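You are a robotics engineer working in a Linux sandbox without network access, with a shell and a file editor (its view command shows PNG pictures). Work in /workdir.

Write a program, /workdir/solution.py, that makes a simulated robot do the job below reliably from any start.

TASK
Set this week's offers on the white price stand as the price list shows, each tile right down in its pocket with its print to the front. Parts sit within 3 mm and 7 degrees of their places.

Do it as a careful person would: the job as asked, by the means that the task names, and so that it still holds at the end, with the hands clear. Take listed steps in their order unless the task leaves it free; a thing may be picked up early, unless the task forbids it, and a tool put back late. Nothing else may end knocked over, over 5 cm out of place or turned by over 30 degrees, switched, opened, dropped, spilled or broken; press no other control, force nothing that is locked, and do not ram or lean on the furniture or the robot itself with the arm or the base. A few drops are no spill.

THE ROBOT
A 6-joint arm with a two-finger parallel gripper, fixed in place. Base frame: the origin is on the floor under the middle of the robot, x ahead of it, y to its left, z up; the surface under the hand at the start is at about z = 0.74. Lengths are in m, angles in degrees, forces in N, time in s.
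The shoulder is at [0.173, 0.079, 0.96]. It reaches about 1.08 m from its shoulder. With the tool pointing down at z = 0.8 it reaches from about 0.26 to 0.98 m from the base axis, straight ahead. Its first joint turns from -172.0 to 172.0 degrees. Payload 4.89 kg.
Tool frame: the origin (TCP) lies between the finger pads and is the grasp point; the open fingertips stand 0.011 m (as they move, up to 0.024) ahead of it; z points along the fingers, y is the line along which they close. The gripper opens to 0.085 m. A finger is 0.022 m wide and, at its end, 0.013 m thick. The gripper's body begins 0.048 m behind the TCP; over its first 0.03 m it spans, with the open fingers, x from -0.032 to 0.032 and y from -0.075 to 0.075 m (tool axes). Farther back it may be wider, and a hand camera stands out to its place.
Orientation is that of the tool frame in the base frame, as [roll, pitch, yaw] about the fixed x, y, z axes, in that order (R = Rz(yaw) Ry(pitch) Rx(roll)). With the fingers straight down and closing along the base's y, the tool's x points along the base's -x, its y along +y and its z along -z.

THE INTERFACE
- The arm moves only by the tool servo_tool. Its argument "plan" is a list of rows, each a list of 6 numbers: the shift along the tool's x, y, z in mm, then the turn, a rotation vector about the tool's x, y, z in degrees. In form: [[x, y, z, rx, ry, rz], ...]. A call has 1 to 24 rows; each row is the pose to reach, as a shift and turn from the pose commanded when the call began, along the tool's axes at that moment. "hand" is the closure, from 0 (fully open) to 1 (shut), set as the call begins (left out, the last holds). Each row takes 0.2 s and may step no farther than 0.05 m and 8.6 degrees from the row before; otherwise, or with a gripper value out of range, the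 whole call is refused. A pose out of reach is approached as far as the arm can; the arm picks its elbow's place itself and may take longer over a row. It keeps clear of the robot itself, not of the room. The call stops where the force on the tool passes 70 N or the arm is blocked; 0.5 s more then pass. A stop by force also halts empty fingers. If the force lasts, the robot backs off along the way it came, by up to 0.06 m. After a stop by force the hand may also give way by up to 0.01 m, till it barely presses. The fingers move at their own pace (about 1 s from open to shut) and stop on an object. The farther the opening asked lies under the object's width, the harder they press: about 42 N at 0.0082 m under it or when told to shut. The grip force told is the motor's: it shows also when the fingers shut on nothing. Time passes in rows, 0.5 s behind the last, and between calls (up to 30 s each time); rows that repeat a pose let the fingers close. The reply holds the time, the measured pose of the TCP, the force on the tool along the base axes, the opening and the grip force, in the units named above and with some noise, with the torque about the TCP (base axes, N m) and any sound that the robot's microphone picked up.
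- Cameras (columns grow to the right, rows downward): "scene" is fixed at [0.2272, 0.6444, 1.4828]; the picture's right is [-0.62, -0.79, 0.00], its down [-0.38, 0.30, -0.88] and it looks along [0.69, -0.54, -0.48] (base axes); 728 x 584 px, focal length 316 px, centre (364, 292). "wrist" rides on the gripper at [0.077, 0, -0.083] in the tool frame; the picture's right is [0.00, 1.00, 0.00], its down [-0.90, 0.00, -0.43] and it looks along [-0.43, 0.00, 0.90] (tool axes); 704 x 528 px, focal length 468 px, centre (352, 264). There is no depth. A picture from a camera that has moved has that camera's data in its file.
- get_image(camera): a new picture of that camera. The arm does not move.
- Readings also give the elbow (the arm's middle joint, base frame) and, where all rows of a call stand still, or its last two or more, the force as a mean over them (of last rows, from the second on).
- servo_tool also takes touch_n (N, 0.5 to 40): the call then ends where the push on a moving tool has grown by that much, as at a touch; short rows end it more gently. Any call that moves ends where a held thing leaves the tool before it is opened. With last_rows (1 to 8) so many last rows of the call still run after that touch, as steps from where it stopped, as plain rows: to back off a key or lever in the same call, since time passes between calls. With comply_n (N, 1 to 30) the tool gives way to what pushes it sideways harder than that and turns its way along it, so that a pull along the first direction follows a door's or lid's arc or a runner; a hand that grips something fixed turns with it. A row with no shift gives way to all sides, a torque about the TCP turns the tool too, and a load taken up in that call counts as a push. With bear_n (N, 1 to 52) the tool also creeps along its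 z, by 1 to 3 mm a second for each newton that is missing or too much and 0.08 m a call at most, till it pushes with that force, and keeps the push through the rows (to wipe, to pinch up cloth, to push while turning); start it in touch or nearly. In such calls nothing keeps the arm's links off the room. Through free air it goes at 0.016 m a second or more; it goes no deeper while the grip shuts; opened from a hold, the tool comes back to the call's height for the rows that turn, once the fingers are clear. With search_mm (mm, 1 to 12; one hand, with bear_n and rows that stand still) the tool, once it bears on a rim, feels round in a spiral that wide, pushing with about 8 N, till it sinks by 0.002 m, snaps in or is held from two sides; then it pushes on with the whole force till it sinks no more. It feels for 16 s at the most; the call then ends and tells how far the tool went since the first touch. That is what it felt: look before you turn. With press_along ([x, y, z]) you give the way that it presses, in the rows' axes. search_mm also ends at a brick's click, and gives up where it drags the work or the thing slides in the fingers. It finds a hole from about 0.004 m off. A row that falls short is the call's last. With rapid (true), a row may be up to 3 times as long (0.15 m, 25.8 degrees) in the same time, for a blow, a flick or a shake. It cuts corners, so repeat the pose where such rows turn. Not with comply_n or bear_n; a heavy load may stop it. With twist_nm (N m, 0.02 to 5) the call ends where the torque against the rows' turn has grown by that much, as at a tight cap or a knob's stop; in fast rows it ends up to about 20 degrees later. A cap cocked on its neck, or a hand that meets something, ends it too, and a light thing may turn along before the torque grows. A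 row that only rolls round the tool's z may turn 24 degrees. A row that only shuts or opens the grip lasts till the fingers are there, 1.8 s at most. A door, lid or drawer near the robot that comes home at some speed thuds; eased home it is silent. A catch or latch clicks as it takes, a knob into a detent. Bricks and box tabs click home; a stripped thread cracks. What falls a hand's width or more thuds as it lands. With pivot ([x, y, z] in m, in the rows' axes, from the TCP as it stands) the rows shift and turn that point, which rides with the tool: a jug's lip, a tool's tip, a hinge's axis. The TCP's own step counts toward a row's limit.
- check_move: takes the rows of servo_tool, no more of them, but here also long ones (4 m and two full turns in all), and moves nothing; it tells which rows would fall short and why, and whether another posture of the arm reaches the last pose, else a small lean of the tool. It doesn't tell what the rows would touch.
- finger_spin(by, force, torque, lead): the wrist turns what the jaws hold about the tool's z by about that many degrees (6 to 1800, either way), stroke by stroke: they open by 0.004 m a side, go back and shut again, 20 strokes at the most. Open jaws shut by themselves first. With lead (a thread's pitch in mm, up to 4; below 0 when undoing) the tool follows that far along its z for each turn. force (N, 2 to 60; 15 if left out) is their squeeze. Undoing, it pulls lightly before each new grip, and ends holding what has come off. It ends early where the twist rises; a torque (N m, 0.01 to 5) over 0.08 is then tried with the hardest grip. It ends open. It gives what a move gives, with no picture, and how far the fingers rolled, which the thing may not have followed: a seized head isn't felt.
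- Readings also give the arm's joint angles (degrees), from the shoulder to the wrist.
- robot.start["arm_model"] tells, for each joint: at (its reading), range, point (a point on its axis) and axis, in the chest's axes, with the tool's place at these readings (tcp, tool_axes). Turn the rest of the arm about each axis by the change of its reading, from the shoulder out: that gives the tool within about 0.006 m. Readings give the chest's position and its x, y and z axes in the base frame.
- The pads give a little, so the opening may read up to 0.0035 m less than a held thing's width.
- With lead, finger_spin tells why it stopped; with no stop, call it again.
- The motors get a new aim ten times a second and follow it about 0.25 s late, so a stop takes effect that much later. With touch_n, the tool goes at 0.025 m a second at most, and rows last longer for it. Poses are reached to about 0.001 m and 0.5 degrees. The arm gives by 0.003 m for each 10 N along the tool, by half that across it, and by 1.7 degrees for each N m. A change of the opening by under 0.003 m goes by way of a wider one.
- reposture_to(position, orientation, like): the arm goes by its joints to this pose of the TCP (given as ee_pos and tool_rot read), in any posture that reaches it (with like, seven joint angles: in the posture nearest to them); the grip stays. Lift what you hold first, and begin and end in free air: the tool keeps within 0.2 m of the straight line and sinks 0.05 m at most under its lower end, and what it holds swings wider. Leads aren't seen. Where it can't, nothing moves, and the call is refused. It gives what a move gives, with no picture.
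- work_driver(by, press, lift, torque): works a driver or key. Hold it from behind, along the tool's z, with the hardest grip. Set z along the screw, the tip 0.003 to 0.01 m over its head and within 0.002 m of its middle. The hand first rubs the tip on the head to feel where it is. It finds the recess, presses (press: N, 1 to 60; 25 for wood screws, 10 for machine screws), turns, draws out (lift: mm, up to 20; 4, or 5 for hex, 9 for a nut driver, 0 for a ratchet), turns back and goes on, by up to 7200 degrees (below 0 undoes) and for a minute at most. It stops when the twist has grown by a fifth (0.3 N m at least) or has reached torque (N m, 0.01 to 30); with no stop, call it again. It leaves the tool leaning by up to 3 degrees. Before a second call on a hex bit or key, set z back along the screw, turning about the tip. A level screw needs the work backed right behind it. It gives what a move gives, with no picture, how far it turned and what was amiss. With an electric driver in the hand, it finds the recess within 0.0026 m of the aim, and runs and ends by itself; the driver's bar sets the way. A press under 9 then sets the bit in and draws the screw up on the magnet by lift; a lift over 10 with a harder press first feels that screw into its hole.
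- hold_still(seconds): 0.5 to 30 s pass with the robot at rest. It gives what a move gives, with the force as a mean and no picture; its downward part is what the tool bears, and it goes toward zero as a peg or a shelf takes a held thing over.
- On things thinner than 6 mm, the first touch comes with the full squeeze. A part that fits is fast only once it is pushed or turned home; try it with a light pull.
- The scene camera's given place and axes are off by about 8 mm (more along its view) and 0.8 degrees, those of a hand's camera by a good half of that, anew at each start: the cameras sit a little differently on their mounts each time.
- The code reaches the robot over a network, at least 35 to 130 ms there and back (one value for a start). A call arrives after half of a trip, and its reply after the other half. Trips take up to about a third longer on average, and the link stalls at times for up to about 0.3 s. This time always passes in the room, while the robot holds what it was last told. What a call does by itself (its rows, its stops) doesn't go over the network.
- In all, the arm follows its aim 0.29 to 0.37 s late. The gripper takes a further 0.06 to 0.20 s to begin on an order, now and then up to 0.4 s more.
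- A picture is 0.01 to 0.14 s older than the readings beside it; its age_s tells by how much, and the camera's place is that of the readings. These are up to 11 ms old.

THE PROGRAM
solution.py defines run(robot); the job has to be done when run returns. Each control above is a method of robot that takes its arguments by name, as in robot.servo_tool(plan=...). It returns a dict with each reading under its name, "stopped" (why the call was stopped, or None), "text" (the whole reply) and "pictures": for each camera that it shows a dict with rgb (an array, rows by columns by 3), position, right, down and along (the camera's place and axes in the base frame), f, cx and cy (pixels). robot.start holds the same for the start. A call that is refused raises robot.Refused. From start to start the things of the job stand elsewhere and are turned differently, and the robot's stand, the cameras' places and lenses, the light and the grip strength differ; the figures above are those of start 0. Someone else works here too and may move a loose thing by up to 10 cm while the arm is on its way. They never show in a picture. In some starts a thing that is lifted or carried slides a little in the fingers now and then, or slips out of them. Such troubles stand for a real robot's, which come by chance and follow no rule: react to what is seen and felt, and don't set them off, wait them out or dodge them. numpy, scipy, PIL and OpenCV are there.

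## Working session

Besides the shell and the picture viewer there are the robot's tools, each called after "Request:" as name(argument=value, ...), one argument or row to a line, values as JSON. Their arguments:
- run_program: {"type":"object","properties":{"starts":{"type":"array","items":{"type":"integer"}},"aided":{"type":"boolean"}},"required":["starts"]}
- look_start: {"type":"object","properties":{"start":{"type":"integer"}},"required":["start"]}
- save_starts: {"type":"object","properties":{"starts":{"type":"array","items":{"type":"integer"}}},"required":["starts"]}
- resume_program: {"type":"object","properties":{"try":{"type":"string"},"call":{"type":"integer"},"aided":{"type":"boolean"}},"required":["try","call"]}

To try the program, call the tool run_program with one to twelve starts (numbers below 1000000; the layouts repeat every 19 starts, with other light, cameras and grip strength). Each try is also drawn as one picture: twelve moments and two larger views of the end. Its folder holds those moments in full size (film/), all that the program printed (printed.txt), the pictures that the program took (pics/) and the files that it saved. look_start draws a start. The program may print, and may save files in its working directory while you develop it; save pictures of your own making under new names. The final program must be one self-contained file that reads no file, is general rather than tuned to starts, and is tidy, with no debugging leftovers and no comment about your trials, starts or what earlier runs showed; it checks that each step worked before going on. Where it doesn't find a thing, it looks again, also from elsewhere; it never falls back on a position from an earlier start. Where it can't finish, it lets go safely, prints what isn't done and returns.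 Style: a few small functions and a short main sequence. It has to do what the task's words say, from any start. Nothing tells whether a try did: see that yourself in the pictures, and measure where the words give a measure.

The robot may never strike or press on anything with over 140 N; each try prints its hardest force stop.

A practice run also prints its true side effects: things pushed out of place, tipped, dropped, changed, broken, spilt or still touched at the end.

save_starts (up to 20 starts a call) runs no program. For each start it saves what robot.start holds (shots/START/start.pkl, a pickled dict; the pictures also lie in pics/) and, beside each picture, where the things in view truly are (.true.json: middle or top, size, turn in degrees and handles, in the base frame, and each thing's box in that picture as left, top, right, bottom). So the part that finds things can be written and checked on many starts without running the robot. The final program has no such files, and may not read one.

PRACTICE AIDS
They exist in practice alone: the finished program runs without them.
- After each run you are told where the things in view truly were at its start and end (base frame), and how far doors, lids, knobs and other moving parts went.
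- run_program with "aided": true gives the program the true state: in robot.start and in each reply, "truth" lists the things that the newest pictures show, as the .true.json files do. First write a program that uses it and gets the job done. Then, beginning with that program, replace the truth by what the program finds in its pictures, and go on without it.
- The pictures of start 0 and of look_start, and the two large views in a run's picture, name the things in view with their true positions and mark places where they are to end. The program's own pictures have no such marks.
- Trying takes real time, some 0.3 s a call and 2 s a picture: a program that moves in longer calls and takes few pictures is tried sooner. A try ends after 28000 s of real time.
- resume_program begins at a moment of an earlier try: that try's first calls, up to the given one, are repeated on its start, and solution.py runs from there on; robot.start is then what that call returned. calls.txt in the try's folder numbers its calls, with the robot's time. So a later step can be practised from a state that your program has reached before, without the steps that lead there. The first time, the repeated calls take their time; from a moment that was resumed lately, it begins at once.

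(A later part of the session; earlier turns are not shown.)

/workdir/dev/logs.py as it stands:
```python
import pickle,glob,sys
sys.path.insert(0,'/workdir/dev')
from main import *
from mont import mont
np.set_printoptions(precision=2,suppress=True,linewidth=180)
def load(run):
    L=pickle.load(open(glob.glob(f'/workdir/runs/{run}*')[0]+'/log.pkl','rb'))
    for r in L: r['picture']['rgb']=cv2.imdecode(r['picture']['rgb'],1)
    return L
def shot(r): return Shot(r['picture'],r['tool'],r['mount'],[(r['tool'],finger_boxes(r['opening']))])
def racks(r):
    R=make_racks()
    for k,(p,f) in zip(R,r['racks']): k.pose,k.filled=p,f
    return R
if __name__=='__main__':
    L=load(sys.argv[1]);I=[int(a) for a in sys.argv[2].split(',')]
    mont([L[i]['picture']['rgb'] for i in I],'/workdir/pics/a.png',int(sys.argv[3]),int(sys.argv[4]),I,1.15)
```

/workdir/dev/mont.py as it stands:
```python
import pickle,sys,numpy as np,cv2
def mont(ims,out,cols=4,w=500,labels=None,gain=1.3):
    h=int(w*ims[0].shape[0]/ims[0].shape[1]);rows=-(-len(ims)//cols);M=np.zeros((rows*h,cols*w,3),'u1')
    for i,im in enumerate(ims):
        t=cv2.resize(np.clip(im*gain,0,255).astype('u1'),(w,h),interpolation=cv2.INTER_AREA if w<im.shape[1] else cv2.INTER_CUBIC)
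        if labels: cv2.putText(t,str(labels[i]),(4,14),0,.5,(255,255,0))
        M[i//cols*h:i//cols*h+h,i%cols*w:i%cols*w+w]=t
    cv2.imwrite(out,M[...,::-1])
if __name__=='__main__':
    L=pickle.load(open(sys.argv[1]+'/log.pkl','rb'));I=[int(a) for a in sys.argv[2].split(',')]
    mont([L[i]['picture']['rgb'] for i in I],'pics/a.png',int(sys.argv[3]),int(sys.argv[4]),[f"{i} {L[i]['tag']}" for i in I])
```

View /workdir/pics/a.png

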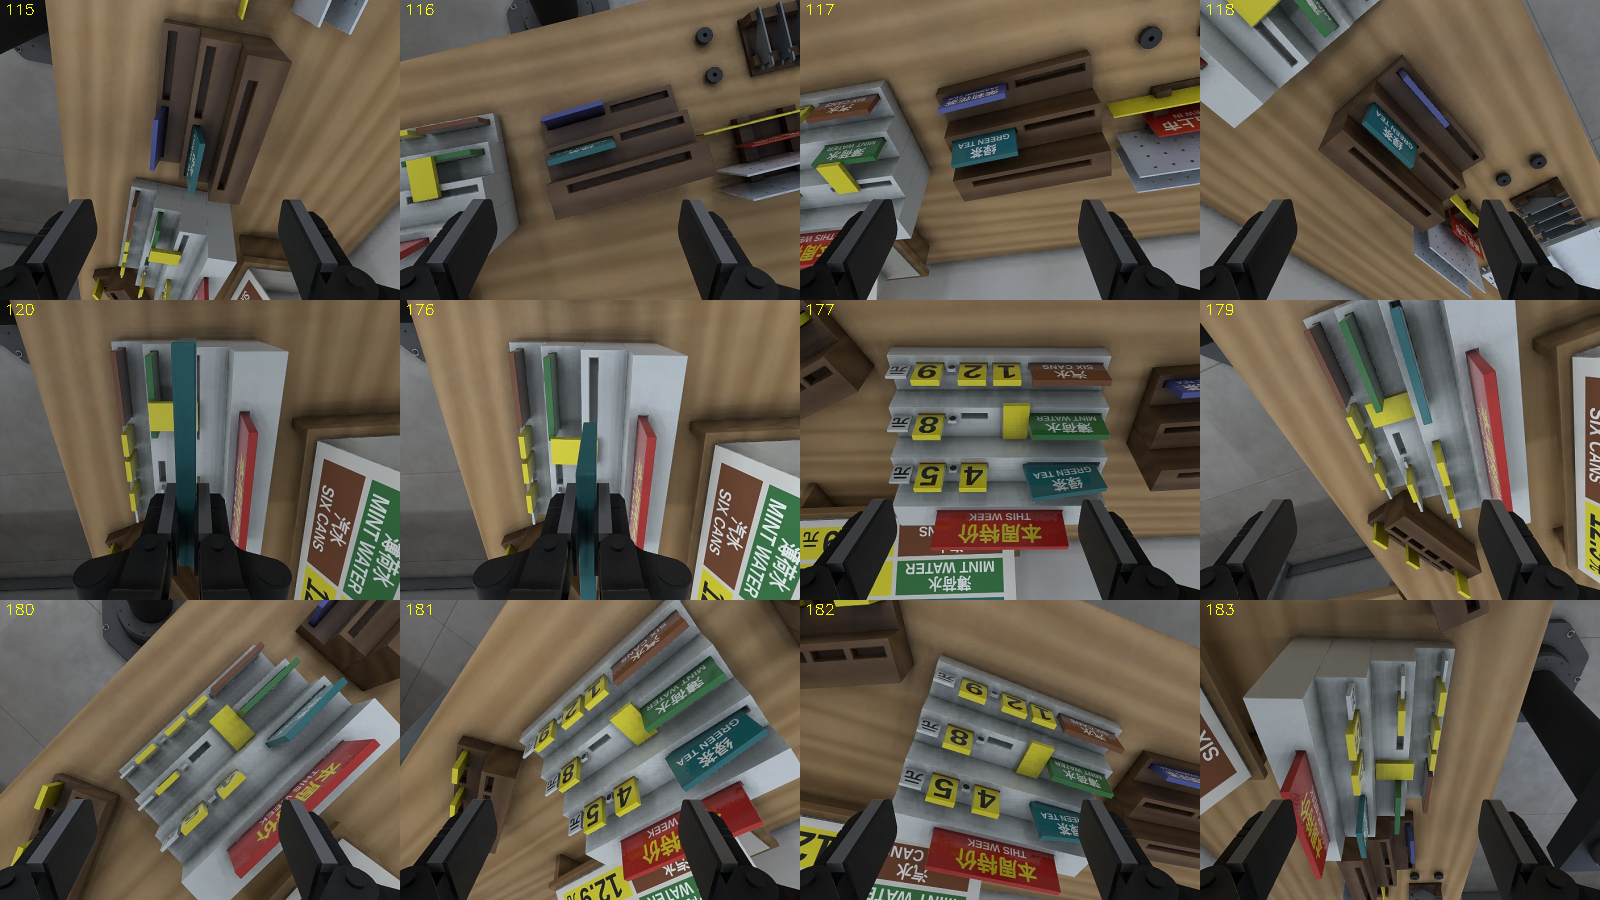

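```bash
cd /workdir; grep -h 'fit_rack\|search' runs/029_start3/out.txt | grep -v ' stand\|digit' | cut -c1-90 | tail -22; echo; grep -A22 'fit_loose 107' runs/029_start18/out.txt | cut -c1-130; for s in 2 3 5 9 10 11 15 18; do grep -h 'fit_rack' runs/029_start$s/out.txt | awk '{q=($NF ~ /s\)/)?$(NF-1):$NF; if (q<0.62) printf "%s:%s:%s ", $2,$3,q}'; echo; done; cd dev; python3 logs.py 029_start18 108,112,113,129 2 520
```

```text
  search_rack 8 name holder [585.81  63.56 739.89] (15s)
  fit_rack 9 name  [ 0.23 -1.06  0.05] 0.97 
  fit_rack 62 name  [ 0.25  0.39 -0.12] 0.82 
  fit_rack 93 name  [-0.83 -0.86 -0.46] 0.55 
  fit_rack 101 name  [0.96 0.79 0.44] 0.54 
  search_rack 104 name holder [ 550.85 -243.81  739.89] (6s)
  fit_rack 105 name  [ 0.1  -0.55  0.01] 0.73 
  fit_rack 106 name  [0.19 0.02 0.01] 0.65 
  fit_rack 184 name  [-2.91  0.32  0.09] 0.72 
  fit_rack 191 name  [0.11 0.01 0.02] 0.72 
  fit_rack 198 name  [ 0.29 -0.12 -0.03] 0.73 
  fit_rack 205 name  [-0.39  0.17 -0.01] 0.7 
  fit_rack 212 name  [ 0.29 -0.23 -0.03] 0.7 
  fit_rack 219 name  [-0.27 -0.05  0.01] 0.75 
  fit_rack 226 name  [-0.38  0.15  0.04] 0.74 
  fit_rack 233 name  [ 0.2  -0.07 -0.04] 0.71 
  fit_rack 240 name  [0.21 0.22 0.01] 0.69 
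  fit_rack 247 name  [ 0.18 -0.18  0.02] 0.74 

  fit_loose 107 [434.15  93.47 830.  ] q 0.96 [-294.48  -77.17    4.45  -15.06 -119.71  119.48] mint water nameplate [ 0.8 -0.4 -0
  locate 107 [-308.4  -131.41    4.36  -89.38   11.33  -11.27] False (50s)
  plans 107 6 56.0 lean 8 8 name holder (2, 0) [  0. -17.  18. -90.   0.   0.] (6s)
  take 107 the nameplate for step 2, -86 mm from the middle opening 56.1 (23s)
  fit_rack 108 name  [ 0. -0. -0.] 0.0 
  search_rack 111 name holder [544.02 147.47 739.68] 
  fit_rack 112 name  [0.12 0.32 0.25] 1.0 
  fit_rack 113 name  [0. 0. 0.] 0.0 
  search_rack 116 name holder [543.76 147.28 739.68] 
  fit_rack 117 name  [0.26 0.41 0.19] 0.99 
  fit_rack 118 name  [0. 0. 0.] 0.0 
  search_rack 121 name holder [544.08 147.07 739.68] 
  fit_rack 122 name  [0.   0.08 0.16] 1.0 
PRINT Trouble with the nameplate for step 2, -86 mm from the middle: the name holder could not be measured. call 808
    touch 5 short by [-1.2   0.05 10.34] at [-351.49  -91.4    22.12  176.95  -22.48   12.97] call 816
  likeliest 128 [417.6 123.8 740. ] 3.63 
  fit_loose 128 [421.6 167.8 830. ] q 0.96 [-294.37  -78.01    4.13  -15.24 -119.58  119.53] mint water nameplate [ 0.6 -0.2  0.2]
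  locate 128 [-308.41 -132.22    4.1   -89.45   11.38  -11.41] False (66s)
  plans 128 6 56.0 lean 4 4 name holder (2, 0) [  0. -17.  18. -90.   0.   0.] (14s)
  take 128 the nameplate for step 2, -86 mm from the middle opening 55.7 (26s)
  fit_rack 129 name  [-0.07 -0.07 -0.1 ] 0.82 
    touch 5 short by [ 0.43 -0.72 10.19] at [-355.25   87.    131.22   16.96  174.91   -0.79] call 858
  likeliest 135 [593.5 153.8 868. ] 2.16 

93:name:0.55 101:name:0.54 





108:name:0.0 113:name:0.0 118:name:0.0 
```

View /workdir/pics/a.png

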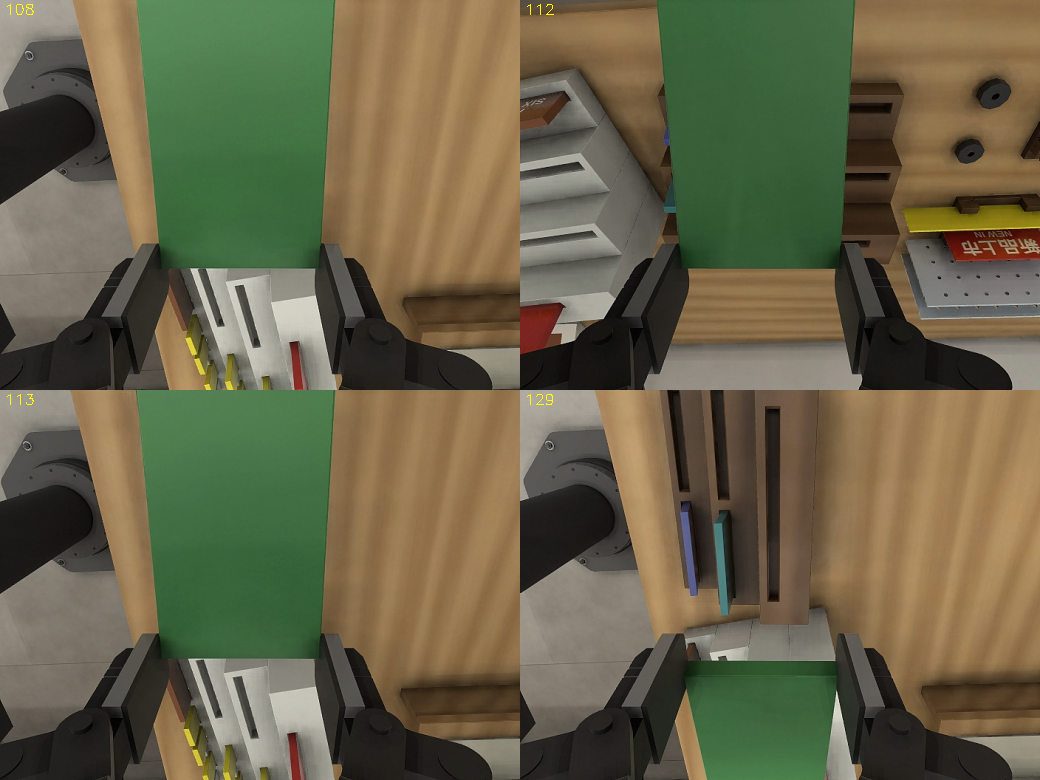

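```bash
cd /workdir; ls; ls dev; wc -l dev/main.py; sed -n 1,380p dev/main.py
```

```text
dev
pics
runs
shots
solution.py
start0
summ.py
aided1.py
aided2.py
base.py
core.py
drops.py
exp1.py
exp2.py
exp3.py
geo.py
layouts.pkl
ld.py
logs.py
main.py
main_v1.py
main_v2.py
main_v3.py
main_v4.py
main_v5.py
mk.sh
mk_holds.py
mk_layouts.py
mks.sh
mont.py
poses.pkl
rec.py
rect.py
rs.py
say.py
st.py
stage.py
t1.py
t10.py
t11.py
t12.py
t13.py
t14.py
t15.py
t16.py
t17.py
t18.py
t19.py
t2.py
t20.py
t21.py
t22.py
t23.py
t24.py
t25.py
t26.py
t27.py
t3.py
t30.py
t31.py
t32.py
t4.py
t5.py
t6.py
t7.py
t8.py
t9.py
wrap.py
1048 dev/main.py
"""Sets the offers of the price list on the white stand. Lengths are in mm, angles in degrees.

Racks and tiles have frames with x to the right as seen from the front, y to the back and z up.
"""
from contextlib import suppress
from itertools import product

import cv2
import numpy as np
from numpy.linalg import inv, norm
from scipy import fft, ndimage
from scipy.optimize import differential_evolution, least_squares, linear_sum_assignment
from scipy.spatial.transform import Rotation

TABLE_Z, CLEAR_Z = 740.0, 965.0
TREAD, RISE, FIRST_RISE = 50.0, 42.0, 26.0
POCKET_BACK, POCKET_DEPTH, THICK = 14.0, 14.0, 8.0
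DIGIT, PLATE, HEADER = (34.0, 56.0), (96.0, 56.0), (170.0, 66.0)
GRIP_DEPTH, PLAY = 22.0, 4.5
SHOULDER, REACH = (60, 0, 960), 805.0
SHIFTS = (0, 0), (-0.9, 0), (0, 0.8), (0.9, 0), (0, -0.8), (0, 1.6), (0, -1.6), (-1.8, 0), (1.8, 0)
WOOD_HUE = 23.0


class Trouble(Exception):
    """A step did not work."""


class Stuck(Trouble):
    """A step did not work, and trying it again at once would not help."""


# Geometry

def frame(position=(0, 0, 0), turn=(0, 0, 0)):
    pose = np.eye(4)
    pose[:3, :3] = Rotation.from_rotvec(turn, degrees=True).as_matrix()
    pose[:3, 3] = position
    return pose


def apply(pose, points):
    return np.asarray(points) @ pose[:3, :3].T + pose[:3, 3]


def offset(a, b):
    """Shift and rotation vector that lead from pose a to pose b, in a's axes."""
    d = inv(a) @ b
    return np.r_[d[:3, 3], Rotation.from_matrix(d[:3, :3]).as_rotvec(degrees=True)]


def near(a, b, shift, turn):
    way = offset(a, b)
    return abs(way[:3]).max() < shift and norm(way[3:]) < turn


def raised(pose, by):
    return frame((0, 0, by)) @ pose


def downward(position, heading, tilt=0):
    return frame(position, (0, 0, heading)) @ frame(turn=(180, 0, 0)) @ frame(turn=(0, -tilt, 0))


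def wrap(angle):
    return (angle + 180) % 360 - 180


def bearing(vector):
    return np.degrees(np.arctan2(vector[..., 1], vector[..., 0]))


def lean(pose):
    return np.degrees(np.arccos(-pose[..., 2, 2].clip(-1, 1)))


def plumb(pose):
    """The tool's pose turned the shortest way to point down."""
    return downward(pose[:3, 3], bearing(pose[:2, 0] + (-pose[1, 1], pose[0, 1])))


def forearm(pose):
    """The pose of the forearm's end, with y along its joint, when the tool is at this pose."""
    wrist = pose[..., :3, 3] - 242 * pose[..., :3, 2]
    out = (wrist - SHOULDER)[..., :2]
    swing = bearing(out) - np.degrees(np.arcsin(134 / np.maximum(norm(out, axis=-1), 135)))
    end = pose.copy()
    end[..., :3, :3] = Rotation.from_rotvec(np.multiply.outer(swing, (0, 0, 1)), degrees=True).as_matrix()
    link = np.cross(end[..., :3, 1], pose[..., :3, 2])
    end[..., :3, 3] = wrist + 100 * link / norm(link, axis=-1, keepdims=True) - 134 * end[..., :3, 1]
    return end


def wrist_angle(pose):
    """The angle of the arm's last joint when the tool is at this pose."""
    return wrap(90 - bearing((inv(pose) @ forearm(pose))[..., 1]))


def rim(x0, x1, y0, y1, z):
    corners = [(x0, y0, z), (x1, y0, z), (x1, y1, z), (x0, y1, z)]
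    return list(zip(corners, corners[1:] + corners[:1]))


def sample(edges, pitch):
    """Points along the edges, with the edges' directions."""
    points, tangents = [], []
    for a, b in np.array(edges, float):
        length = norm(b - a)
        steps = np.linspace(2, length - 2, max(2, int(length / pitch)))
        points.append(a + np.outer(steps, b - a) / length)
        tangents.append(np.tile((b - a) / length, (len(steps), 1)))
    return np.vstack(points), np.vstack(tangents)


def first_hit(eye, points, solids):
    """The share of the way from the eye to each point that is free. A solid is a pose with a list of boxes."""
    share = np.full(len(points), np.inf)
    for pose, boxes in solids:
        boxes, origin = np.array(boxes, float)[:, None], apply(inv(pose), eye)
        ray = apply(inv(pose), points) - origin + 1e-9
        t0, t1 = (boxes[..., 0, :] + 0.3 - origin) / ray, (boxes[..., 1, :] - 0.3 - origin) / ray
        near, far = np.minimum(t0, t1).max(2), np.maximum(t0, t1).min(2)
        share = np.minimum(share, np.where((near < far) & (far > 0), near, np.inf).min(0))
    return share


def clearance(poses, boxes, solids):
    """For each pose, a lower bound of the gap between the boxes that it carries and the solids."""
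    gaps = np.full(len(poses), np.inf)
    middle, half = np.mean(boxes, 1).T, np.ptp(boxes, axis=1).T / 2
    for base, others in solids:
        turn, shift = np.split((inv(base) @ poses)[:, :3], [3], 2)
        own = turn.swapaxes(1, 2)
        axes = np.hstack([own, own * 0 + np.eye(3), *(np.cross(axis, own) for axis in np.eye(3))])
        at, radius = axes @ (turn @ middle + shift), abs(axes @ turn) @ half
        for low, high in np.array(others, float)[..., None]:
            apart = abs(at - axes @ (low + high) / 2) - radius - abs(axes) @ (high - low) / 2
            gaps = np.minimum(gaps, apart.max(1).min(1))
    return gaps


# Models

def fingertip(opening):
    return 24 - 13 * (opening / 85) ** 2


def mirrored(boxes):
    return boxes + [((a[0], -b[1], a[2]), (b[0], -a[1], b[2])) for a, b in boxes]


def finger_boxes(opening):
    """What the fingers hide from the hand camera."""
    w, tip = opening / 2, fingertip(opening)
    return mirrored([((-12, w, -60), (12, w + 19, tip + 2)), ((-18, w, -60), (18, w + 38, tip - 33)),
                     ((-22, w, -70), (22, 78, tip - 48))])


def hand_boxes(opening):
    """The room that the hand takes at this opening: the fingers, then palm, body, knuckles, camera and wrist."""
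    w, tip = opening / 2, fingertip(opening - PLAY)
    return mirrored([((-11, w, -200), (11, w + 13, tip)), ((-18, w, -200), (18, w + 37.6, tip - 29.5))]) + [
        ((-20, -w, -200), (20, w, tip - 40)), ((-32, -38, -200), (32, 38, -48)), ((-18, -66, -200), (18, 66, -54)),
        ((-60, -25, -200), (102, 25, -72)), ((-60, -60, -310), (60, 60, -150))]


def top_grasp(size):
    """The tool's pose in the frame of an upright tile."""
    return downward((0, 0, size[1] - GRIP_DEPTH + fingertip(THICK)), 180)


def tile_box(size, margin=0):
    x, y = size[0] / 2 + margin, THICK / 2 + margin
    return (-x, -y, -margin), (x, y, size[1] + margin)


def print_grid(size):
    """Points on the part of a tile's front that shows above its pocket."""
    x, z = np.meshgrid(np.arange(2 - size[0] / 2, size[0] / 2 - 2, 0.4), np.arange(size[1] - 2, POCKET_DEPTH + 1, -0.4))
    return np.dstack([x, np.full_like(x, -THICK / 2), z])


class Rack:
    """A stepped block with pockets. A pocket is (step, x, size of its tile)."""

    def __init__(self, name, half_width, steps, pockets, full):
        self.name, self.half_width, self.steps, self.pockets = name, half_width, steps, pockets
        self.filled = set(pockets) if full else set()
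        self.pose = None

    def foot(self, pocket):
        step, x, _ = pocket
        return np.array([x, (step - self.steps / 2) * TREAD + POCKET_BACK, FIRST_RISE + step * RISE - POCKET_DEPTH])

    def seat(self, pocket):
        return self.pose @ frame(self.foot(pocket))

    def shape(self):
        edges, boxes, w = [], [], self.half_width
        for step in range(self.steps):
            y, z, last = (step - self.steps / 2) * TREAD, FIRST_RISE + step * RISE, step == self.steps - 1
            boxes.append(((-w, y, 0), (w, y + TREAD, z)))
            edges += [edge for i, edge in enumerate(rim(-w, w, y, y + TREAD, z)) if i != 2 or last]
            edges += [((x, y, max(0, z - RISE)), (x, y, z)) for x in (-w, w)]
            if last:
                edges += [((x, y + TREAD, 0), (x, y + TREAD, z)) for x in (-w, w)]
            elif self.name == 'stand':  # the fixed decimal point and currency sign
                boxes += [((57, y + 12, z), (67, y + 16, z + 14)), ((115, y + 12, z), (140, y + 16, z + 32))]
        for pocket in self.pockets:
            (x, y, z), (width, height) = self.foot(pocket), pocket[2]
            x0, x1, y0, y1 = x - width / 2, x + width / 2, y - THICK / 2, y + THICK / 2
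            if pocket in self.filled:
                boxes.append(((x0, y0, z), (x1, y1, z + height)))
                top = rim(x0, x1, y0, y1, z + height)
                edges += top + [(a, (*a[:2], z + POCKET_DEPTH)) for a, _ in top]
            elif self.name == 'stand':
                edges += rim(x0 - 1.1, x1 + 1.1, y0 - 1.1, y1 + 1.1, z + POCKET_DEPTH)
        return (*sample(edges, 3), boxes)


def make_racks():
    line = ((-86.5, PLATE), (33.5, DIGIT), (89.5, DIGIT))
    stand = [(3, 0, HEADER), (0, -8.5, DIGIT)] + [(step, x, size) for step in range(3) for x, size in line]
    digits = [(step, x, DIGIT) for step in range(2) for x in range(-90, 91, 45)]
    names = [(2, 0, HEADER)] + [(step, x, PLATE) for step in range(2) for x in (-55, 55)]
    return (Rack('stand', 143.5, 4, stand, False), Rack('digit holder', 116, 2, digits, True),
            Rack('name holder', 114, 3, names, True))


class Tile:
    """A tile with its print as first seen, the pocket where it belongs, and where it is: in a pocket or near a spot."""

    def __init__(self, rack, pocket, shot):
        self.size, self.rack, self.pocket = pocket[2], rack, pocket
        self.goal = self.spot = self.laid = None
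        self.face = shot.face(rack.seat(pocket), self.size)
        self.colour = shot.colour_along(rack.seat(pocket), self.size[0] / 2 - 3, 0, self.size[1])

    def __str__(self):
        kind = {DIGIT: 'digit', PLATE: 'nameplate', HEADER: 'header'}[self.size]
        return f'the {kind} for step {self.goal[0] + 1}, {self.goal[1]:+.0f} mm from the middle'

    def enter(self, rack, pocket):
        self.rack, self.pocket = rack, pocket
        rack.filled.add(pocket)

    def leave(self):
        self.rack.filled.discard(self.pocket)
        self.rack, self.pocket, self.spot = None, None, self.rack.seat(self.pocket)[:3, 3]

    def shape(self):
        """The outline as it shows, a little inside the rounded edges."""
        (x0, y0, z0), (x1, y1, z1) = box = tile_box(self.size, -0.2)
        top, bottom = rim(x0, x1, y0, y1, z1), rim(x0, x1, y0, y1, z0)
        return (*sample(top + bottom + [(a[0], b[0]) for a, b in zip(top, bottom)], 2), [box])


class Scene:
    """What is known to stand on the table."""

    def __init__(self):
        self.stand, *self.holders = self.racks = make_racks()
        self.white = self.price_list = None

    def solids(self):
        table = self.stand.pose, [((-2000, -2000, -50), (2000, 2000, 0))]
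        return [table, self.price_list] + [(rack.pose, rack.shape()[2]) for rack in self.racks]

    def coloured(self):
        return [self.price_list] + [(rack.seat(p), [tile_box(p[2], 1.5)]) for rack in self.racks for p in rack.filled]

    def vacant(self, size):
        return [(rack, p) for rack in self.racks for p in rack.pockets if p[2] == size and p not in rack.filled]


# Pictures

def camera_frame(picture):
    pose = frame(np.array(picture['position']) * 1000)
    pose[:3, :3] = Rotation.from_matrix(np.column_stack([picture[k] for k in ('right', 'down', 'along')])).as_matrix()
    return pose


class Shot:
    """A picture of the hand camera, with the tool's pose and the solids that block the view."""

    def __init__(self, picture, tool, mount, blinds):
        self.rgb = cv2.GaussianBlur(picture['rgb'].astype('f4'), (0, 0), 0.6)
        self.f, self.centre = picture['f'], np.array([picture['cx'], picture['cy']]) - 0.5
        self.tool, self.mount, self.blinds = tool, mount, blinds

    @property
    def eye(self):
        return apply(self.tool, self.mount[:3, 3])

    def project(self, points):
        q = apply(inv(self.tool @ self.mount), points)
        return q[..., :2] / np.maximum(q[..., 2:], 1) * self.f + self.centre

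    def unproject(self, pixels):
        """The points that the pixels show at a depth of one."""
        return apply(self.tool @ self.mount, np.c_[(pixels - self.centre) / self.f, np.ones(len(pixels))])

    def sees(self, points, solids=()):
        q = self.project(points)
        inside = (q > 6).all(1) & (q < np.array(self.rgb.shape[1::-1]) - 7).all(1)
        return inside & (first_hit(self.eye, points, [*self.blinds, *solids]) > 1)

    def colours(self, pixels):
        return cv2.remap(self.rgb, pixels.astype('f4'), None, cv2.INTER_CUBIC, borderMode=cv2.BORDER_REPLICATE)

    def colour_along(self, pose, half_width, y, z):
        line = np.linspace((-half_width, y, z), (half_width, y, z), 30)
        return np.median(self.colours(self.project(apply(pose, line[None]))), axis=(0, 1))

    def face(self, pose, size):
        """The printed part of a tile, seen square on."""
        return self.colours(self.project(apply(pose, print_grid(size))))

    def edges(self, pose, shape, radius, solids):
        """Model points, the picture's edges near them, their normals, and how many points should show."""
        points, tangents, boxes = shape
        keep = self.sees(apply(pose, points), [(pose, boxes), *solids])
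        points, q = points[keep], self.project(apply(pose, points[keep]))
        if not keep.any():
            return points, q, q, 0
        t = self.project(apply(pose, points + tangents[keep])) - q
        t /= norm(t, axis=1, keepdims=True) + 1e-9
        n, s = t[:, ::-1] * [1, -1], np.arange(-radius - 1.5, radius + 1.6, 0.5)
        profile = np.mean([self.colours((q + t * k)[:, None] + n[:, None] * s[:, None]) for k in (-1.5, -0.5, 0.5, 1.5)], 0)
        slope, s = norm(profile[:, 2:] - profile[:, :-2], axis=2), s[2:-2]
        a, b, c = slope[:, :-2], slope[:, 1:-1], slope[:, 2:]
        peaks = np.sqrt(b) * ((b > a) & (b >= c) & (b > 3)) * np.exp(-0.5 * (s / radius) ** 2)
        best = np.arange(len(q)), peaks.argmax(1)
        shift = s[best[1]] + 0.25 * (a - c)[best] / np.minimum((a - 2 * b + c)[best], -1e-6)
        found = peaks[best] > 0
        return points[found], (q + n * shift[:, None])[found], n[found], len(q)


def fit(shots, shape, place, start, slack, radii, solids=()):
    """The numbers x that lay the shape at place(x) on the pictures' edges, and the share of it that fits."""
    def misses(x):
        pose = place(x)
        return np.concatenate([((shot.project(apply(pose, p)) - q) * n).sum(1) for shot, (p, q, n, _) in zip(shots, matches)])

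    def costs(x):
        scaled = misses(x) * 4 / radius
        return np.r_[np.sign(scaled) * np.sqrt(np.log1p(scaled ** 2)) * radius / 4, x / slack]

    x = np.array(start, float)
    for radius in radii:
        matches = [shot.edges(place(x), shape, radius, solids) for shot in shots]
        if len(misses(x)) < 15:
            return x, 0.0
        x = least_squares(costs, x, max_nfev=12).x
    return x, (abs(misses(x)) < 0.8).sum() / sum(match[3] for match in matches)


def fit_rack(rack, shots, guess, radii=(5, 3, 2)):
    def place(x):
        return guess @ frame((x[0], x[1], 0), (0, 0, x[2]))
    x, quality = fit(shots, rack.shape(), place, np.zeros(3), 100, radii)
    return place(x), quality


def fit_tile(tile, shots, guess, solids, radius):
    middle = frame((0, 0, tile.size[1] / 2))

    def place(x):
        return guess @ middle @ frame(x[:3], x[3:]) @ inv(middle)
    x, quality = fit(shots, tile.shape(), place, np.random.normal(0, radius / 4 - 1, 6), 1e4, (radius, 4, 2, 2), solids)
    return place(x), quality


def unit(patch):
    patch = np.ravel(patch) - np.mean(patch)
    return patch / (norm(patch) + 1e-9)


def likeness(tile, pose, shot, solids=()):
```

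```bash
cd /workdir; sed -n 380,720p dev/main.py
```

```text
def likeness(tile, pose, shot, solids=()):
    """How well the picture shows the tile's print at this pose, from -1 to 1."""
    points = apply(pose, print_grid(tile.size)[::3, ::3].reshape(-1, 3))
    seen = shot.sees(points, [(pose, [tile_box(tile.size)]), *solids])
    faces = (np.log(face[..., 1].clip(0) + 10) for face in (tile.face, shot.face(pose, tile.size)))
    a, b = ((cv2.GaussianBlur(face, (0, 0), 2.5) - cv2.GaussianBlur(face, (0, 0), 7))[::3, ::3].ravel() for face in faces)
    return unit(a[seen]) @ unit(b[seen]) if seen.mean() > 0.4 else 0


def edge_map(shots, corner, cells, cell, z):
    """Spectrum of the pictures' edge directions, mapped onto the level plane at height z."""
    grid = np.dstack([*(np.indices(cells) * cell + np.reshape(corner, (2, 1, 1))), np.full(cells, z)])
    total, count = 0, 1e-6
    for shot in shots:
        soft = np.sqrt(cv2.GaussianBlur(shot.rgb, (0, 0), 1))
        dx, dy = np.gradient(cv2.remap(soft, shot.project(grid).astype('f4'), None, cv2.INTER_LINEAR), axis=(0, 1))
        edge = ((dx + 1j * dy) ** 2).sum(2)
        seen = shot.sees(grid[::4, ::4].reshape(-1, 3)).reshape(cells[0] // 4, -1).repeat(4, 0).repeat(4, 1)
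        total, count = total + seen * edge / (abs(edge) + 0.2), count + seen
    return fft.fft2(total / count)


def search_rack(rack, shots, table_z, corner=(250, -950), cells=(240, 480), cell=3.0):
    """The pose, anywhere on the table, at which the rack's level edges match best."""
    points, tangents, boxes = rack.shape()
    keep = (tangents[:, 2] == 0) & (first_hit((0, 0, 2000), points, [(frame(), boxes)]) > 1)
    points, tangents, weights = points[keep], tangents[keep], 1 + 2 * abs(tangents[keep, 1])
    maps = {z: edge_map(shots, corner, cells, cell, table_z + z) for z in set(points[:, 2])}
    peaks = []
    for angle in range(0, 360, 3):
        turn = frame(turn=(0, 0, angle))
        at, t, score = np.rint(apply(turn, points) / cell).astype(int), apply(turn, tangents), 0
        for z, spectrum in maps.items():
            template, level = np.zeros(cells, 'c8'), points[:, 2] == z
            template[at[level, 0], at[level, 1]] = -(weights * (t[:, 0] + 1j * t[:, 1]) ** 2)[level]
            score = score + spectrum * fft.fft2(template).conj()
        score = fft.ifft2(score).real
        score = cv2.GaussianBlur(score, (0, 0), 0.7) - cv2.GaussianBlur(score, (0, 0), 3)
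        x, y = np.array(np.unravel_index(score.argmax(), cells)) * cell + corner
        peaks.append((score.max(), frame((x, y, table_z)) @ turn))
    fits = []
    for score, guess in sorted(peaks, key=lambda peak: -peak[0])[:8]:
        nearest = min(shots, key=lambda shot: norm(shot.project(guess[:3, 3]) - shot.centre))
        pose, quality = fit_rack(rack, [nearest], guess)
        fits.append((score * (quality + 0.3), pose))
    return max(fits, key=lambda f: f[0])[1]


# The arm

class Arm:
    """Keeps track of the commanded pose, of the camera's mount and of the tile in the fingers."""

    def __init__(self, robot):
        self.robot, self.state = robot, robot.start
        self.aim = self.pose
        self.mount = self.given_mount = inv(self.pose) @ camera_frame(robot.start['pictures']['wrist'])
        self.tile = self.hold = self.width = self.origin = None
        self.headroom = 0

    @property
    def pose(self):
        pose = frame(np.array(self.state['ee_pos']) * 1000)
        pose[:3, :3] = Rotation.from_euler('xyz', self.state['tool_rot'], degrees=True).as_matrix()
        return pose

    @property
    def opening(self):
        return self.state['gripper_width'] * 1000

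    def aloft(self, pose):
        """The pose at a height where the hand and the held tile clear the racks."""
        reach = norm(apply(self.hold, self.tile.shape()[0]), axis=1).max() if self.tile else 65 + self.headroom
        return raised(pose, CLEAR_Z + max(65, reach) - pose[2, 3])

    def way_to(self, goal):
        """The shift and turn to the goal, the long way round where the wrist would meet its stop."""
        way = offset(self.aim, goal)
        if abs(wrist_angle(goal) - wrist_angle(self.aim) - way[5]) > 180:
            way[3:] *= 1 - 360 / norm(way[3:])
        return way

    def reaches(self, goal):
        rows = [*np.linspace(0, self.way_to(self.aloft(plumb(goal))), 6)[1:], self.way_to(self.aloft(goal)), self.way_to(goal)]
        return 'every row is in reach' in self.robot.check_move(plan=np.array(rows).tolist())['text']

    def move(self, goal, step=35, **options):
        """Goes straight to the goal; tells whether it got there without a stop."""
        while True:
            way = self.way_to(goal)
            count = int(max(norm(way[:3]) / step, norm(way[3:]) / 8)) + 1
            rows = [way * k / count for k in range(1, count + 1)][:23]
            self.state = self.robot.servo_tool(plan=[row.tolist() for row in rows + rows[-1:]], **options)
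            done = rows[-1]
            if self.state['stopped']:
                done = done * np.clip(offset(self.aim, self.pose) @ done / (done @ done + 1e-9), 0, 1)
            self.aim = self.aim @ frame(done[:3], done[3:])
            lag = offset(self.aim, self.pose)
            if norm(lag[:3]) > 8 or norm(lag[3:]) > 2 or 'measured one' in self.state['text']:
                self.aim = self.pose
            if self.tile and self.opening < self.width - 4:
                self.tile.spot, self.tile = self.pose[:3, 3], None
                raise Trouble('it is not in the fingers')
            if count <= 23 or self.state['stopped']:
                return not self.state['stopped']

    def ease(self, goal):
        """Comes down slowly on the goal, taking the arm's steady offset out of the commanded pose."""
        for height, step in ((6, 5), (0, 2.5)):
            if not self.move(raised(goal, height), step=step, touch_n=4):
                raise Trouble('something was in the way')
            self.aim[:3, 3] += 0.4 * (self.pose - self.aim)[:3, 3]

    def rise(self):
        """Goes straight up to travel height and points the tool down."""
        self.move(self.aloft(self.aim))
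        if lean(self.aim) > 2:
            self.move(plumb(self.aim))

    def hover(self, pose):
        """Travels with the tool pointing down, and then leans it as at the pose below."""
        for goal in self.aloft(plumb(pose)), self.aloft(pose):
            if not near(self.aim, goal, 10, 2):
                self.move(goal)

    def grip(self, opening):
        self.state = self.robot.servo_tool(plan=[[0] * 6] * 2, hand=1 - opening / 85)

    def view(self, target, distance, heading, tilt=0):
        """The pose at which the camera looks at the target."""
        pose = downward((0, 0, 0), heading, tilt)
        pose[:3, 3] = target - apply(pose @ self.mount, (0, 0, distance))
        return pose

    def look(self, view):
        self.move(view)
        picture = self.robot.get_image(camera='wrist')['pictures']['wrist']
        tool = camera_frame(picture) @ inv(self.given_mount)
        blinds = [(tool, finger_boxes(self.opening))]
        if self.tile:
            width, height = self.tile.size
            blinds.append((tool @ self.hold, [((-width / 2 - 2, -6, -10), (width / 2 + 2, 6, height + 2))]))
        return Shot(picture, tool, self.mount, blinds)

    def look_at_front(self, rack):
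        middle = apply(rack.pose, (0, 0, 20 * rack.steps + 20))
        return self.look(self.view(middle, 260 + 25 * rack.steps, bearing(rack.pose[:, 0]) - 90, 20))

    def surveys(self):
        """Sweeps of pictures over the table, each from other places."""
        for x, shift, z in ((530, 0, 1135), (450, 130, 1180), (580, -130, 1180)):
            stops = sorted((-550, -220, 110), reverse=bool(self.aim[1, 3] > -220))
            yield [self.look(downward((x, y + shift, z), 180, -10)) for y in stops]


# Finding the racks

def calibrate(arm, scene):
    """Fits the stand's pose and the camera's mount to pictures from all round."""
    stand, views = scene.stand, ((350, 180, 15), (350, 230, 0), (310, 160, -20), (350, 110, 0), (350, 50, 0))
    shots = [arm.look(arm.view(apply(stand.pose, (0, 0, 90)), *view)) for view in views]

    def place(x):
        for shot in shots:
            shot.mount = arm.given_mount @ frame(x[:3], x[3:6])
        return stand.pose @ frame(x[6:9], (0, 0, x[9]))
    x, quality = fit(shots, stand.shape(), place, np.zeros(10), 100, (24, 24, 14, 14, 10, 6, 4, 2, 2))
    if quality > 0.8:
        stand.pose, arm.mount = place(x), shots[0].mount
        scene.white = shots[0].colour_along(stand.pose, 120, 85, FIRST_RISE + 3 * RISE)
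    return quality > 0.8


def find_stand(arm, scene):
    """Searches the table for the stand; gives the pictures in which it was found."""
    for shots in arm.surveys():
        scene.stand.pose = search_rack(scene.stand, shots, TABLE_Z)
        if calibrate(arm, scene):
            for shot in shots:
                shot.mount = arm.mount
            return shots
    raise Trouble('the stand was not found')


def find_rack(arm, rack, table_z, first=None):
    """Searches the table for the rack and confirms it with a picture from its front."""
    sweeps = arm.surveys()
    while shots := first or next(sweeps, None):
        first, rack.pose = None, search_rack(rack, shots, table_z)
        arm.move(raised(arm.aloft(downward(rack.pose[:3, 3], 180)), 30))
        shot = arm.look_at_front(rack)
        rack.pose, quality = fit_rack(rack, [shot], rack.pose)
        if quality > 0.6:
            return shot
    raise Trouble(f'the {rack.name} was not found')


def track(arm, rack, pocket):
    """Goes over a pocket and measures its rack from there; searches for the rack if it has been moved."""
    for least in (0.5 if arm.tile else 0.65, 0.45, 0.4):
        shot = arm.look(arm.aloft(rack.seat(pocket) @ top_grasp(pocket[2])))
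        pose, quality = fit_rack(rack, [shot], rack.pose)
        if quality > least:
            rack.pose = pose
            return rack.seat(pocket)
        find_rack(arm, rack, rack.pose[2, 3])
    raise Trouble(f'the {rack.name} could not be measured')


def find_tiles(arm, scene):
    """Finds the stand and the two holders; gives the tiles that stand in these."""
    shots, tiles = find_stand(arm, scene), []
    for rack in scene.holders:
        shot = find_rack(arm, rack, scene.stand.pose[2, 3], shots)
        tiles += [Tile(rack, pocket, shot) for pocket in rack.pockets]
    return tiles


# Reading the list

def hsv(rgb):
    return cv2.cvtColor(np.float32(rgb).reshape(-1, 1, 3), cv2.COLOR_RGB2HSV).reshape(np.shape(rgb))


def hue_gap(a, b):
    return abs(wrap(hsv(a)[..., 0] - hsv(b)[..., 0]))


def glyphs(patch):
    """The tall dark marks of a patch from left to right, each as a unit vector."""
    light = patch[..., :2].mean(2)
    _, labels, boxes, _ = cv2.connectedComponentsWithStats(np.uint8(light < 0.62 * np.percentile(light, 70)))
    marks = []
    for label in 1 + np.argsort(boxes[1:, 0]):
        x, y, w, h, _ = boxes[label]
        if 0.5 < h / len(patch) < 0.97 and w > 0.25 * h:
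            mark = cv2.resize(np.float32(labels[y:y + h, x:x + w] == label), (20, 28), interpolation=cv2.INTER_AREA)
            marks.append(unit(cv2.GaussianBlur(mark, (0, 0), 1)))
    return marks


def list_lines(shot, yellow):
    """The list's lines from the bottom up: the colour behind the name, the price's digits, its cell's corners."""
    rgb = np.ascontiguousarray(shot.rgb[::-1, ::-1])
    cells = (hue_gap(rgb, yellow) < 12) & (hsv(rgb)[..., 1] > 0.45) & (rgb.max(2) > 60)
    lines = []
    for contour in cv2.findContours(np.uint8(cells), cv2.RETR_EXTERNAL, cv2.CHAIN_APPROX_SIMPLE)[0]:
        hull = cv2.convexHull(contour)
        quad = cv2.approxPolyDP(hull, 0.02 * cv2.arcLength(hull, True), True)[:, 0]
        if len(quad) == 4 and cv2.contourArea(contour) > max(2000, 0.85 * cv2.contourArea(hull)):
            quad = np.float32(sorted(quad, key=lambda p: np.arctan2(*(p - quad.mean(0))[::-1])))
            square = np.float32([(330, 0), (630, 0), (630, 100), (330, 100)])
            line = cv2.warpPerspective(rgb, cv2.getPerspectiveTransform(quad, square), (630, 100))
            if len(marks := glyphs(line[2:-2, 335:-5])) > 1:
                lines.append((np.median(line[8:-8, 50:290], axis=(0, 1)), marks, np.array(rgb.shape[1::-1]) - 1 - quad))
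    return sorted(lines, key=lambda line: line[2][0, 1])


def assign(lines, tiles, stand):
    """Gives each listed tile its pocket on the stand; gives these tiles, or none if the list doesn't match."""
    digits, plates, headers = ([tile for tile in tiles if tile.size == size] for size in (DIGIT, PLATE, HEADER))
    slots = [sorted(p for p in stand.pockets if p[0] == step) for step in range(stand.steps)]
    if [1 + len(marks) for _, marks, _ in lines] != [len(row) for row in slots[:-1]]:
        return []
    unlike = np.array([[1 - max((mark @ other for other in glyphs(tile.face)), default=0) for tile in digits]
                       for _, marks, _ in lines for mark in marks])
    gaps = np.array([[hue_gap(colour, tile.colour) for tile in plates] for colour, _, _ in lines])
    by_digit, by_plate = linear_sum_assignment(unlike), linear_sum_assignment(gaps)
    if unlike[by_digit].max() > 0.2 or gaps[by_plate].max() > 35:
        return []
    chosen = [digits[i] for i in by_digit[1]] + headers + [plates[i] for i in by_plate[1]]
    for tile, pocket in zip(chosen, [p for row in slots for p in row[1:]] + slots[-1] + [row[0] for row in slots[:-1]]):
        tile.goal = pocket
    return chosen


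def board_solid(shot, corners, table_z):
    """The room that the list's board takes, from the lower corners of its lowest price cell."""
    rays = shot.unproject(corners) - shot.eye
    right, left = shot.eye + rays * (table_z + 95.5 - shot.eye[2]) / rays[:, 2:]
    return frame(left, (0, 0, bearing(right - left))) @ frame(turn=(-35.6, 0, 0)), [((-225, -15, -120), (210, 40, 310))]


def read_list(arm, tiles, scene):
    """The tiles that the list asks for, in the order in which the hand has room for them."""
    yellow = np.median([tile.colour for tile in tiles if tile.size == DIGIT], 0)
    for x, y in ((900, -400), (850, -250), (850, -550), (950, -100), (950, -400), (900, 150)):
        shot = arm.look(arm.view((x, y, 950), 560, 180, 30))
        lines = list_lines(shot, yellow)
        if chosen := assign(lines, tiles, scene.stand):
            scene.price_list = board_solid(shot, lines[0][2][2:], scene.stand.pose[2, 3])
            return chosen
    raise Trouble('the price list could not be read')


# Moving a tile

def take(arm, tile, pose, grasp, width, scene):
    """Grasps the tile that is at pose, with the tool at grasp in the tile's frame, and lifts it."""
    goal = pose @ grasp
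    roomy = [play for play in (7, 10) if clearance(goal[None], hand_boxes(width + play), scene.solids()) > 1.5]
    arm.grip(width + max(roomy, default=PLAY))
    arm.hover(goal @ frame((0, 0, -30)))
    arm.ease(goal @ frame((0, 0, -30)))
    if not arm.move(goal, step=3, touch_n=3) and norm(offset(arm.pose, goal)[:3]) > 3:
        raise Trouble('the fingers met something on the way down')
    arm.grip(0)
    x, _, z = offset(arm.pose, goal)[:3]
    arm.tile, arm.width, arm.hold, arm.origin = tile, width, frame((x, 0, z)) @ inv(grasp), pose
    if arm.opening > width + 2:
        release(arm)
        raise Trouble('the fingers did not close on it squarely')
    arm.move(raised(goal, POCKET_DEPTH + 6), step=7)
    arm.rise()


def release(arm):
    """Opens the fingers a little if they hold a tile, and draws them back."""
    if arm.tile:
        arm.tile.spot, arm.tile = arm.pose[:3, 3], None
        arm.grip(arm.width + PLAY)
    arm.move(arm.aim @ frame((0, 0, -30)), step=5)
    arm.rise()


def set_down(arm, pose):
    """Lowers the held tile towards a pose until it rests on something."""
    goal = pose @ inv(arm.hold)
    arm.hover(goal)
    if arm.move(raised(goal, 25), step=5, touch_n=4):
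        arm.move(raised(goal, -10), step=1.3, touch_n=5)


def let_go(arm):
    """Puts a held tile back where it was taken, and takes the hand away."""
    with suppress(Trouble):
        if arm.tile:
            arm.rise()
            set_down(arm, arm.origin)
    release(arm)
```

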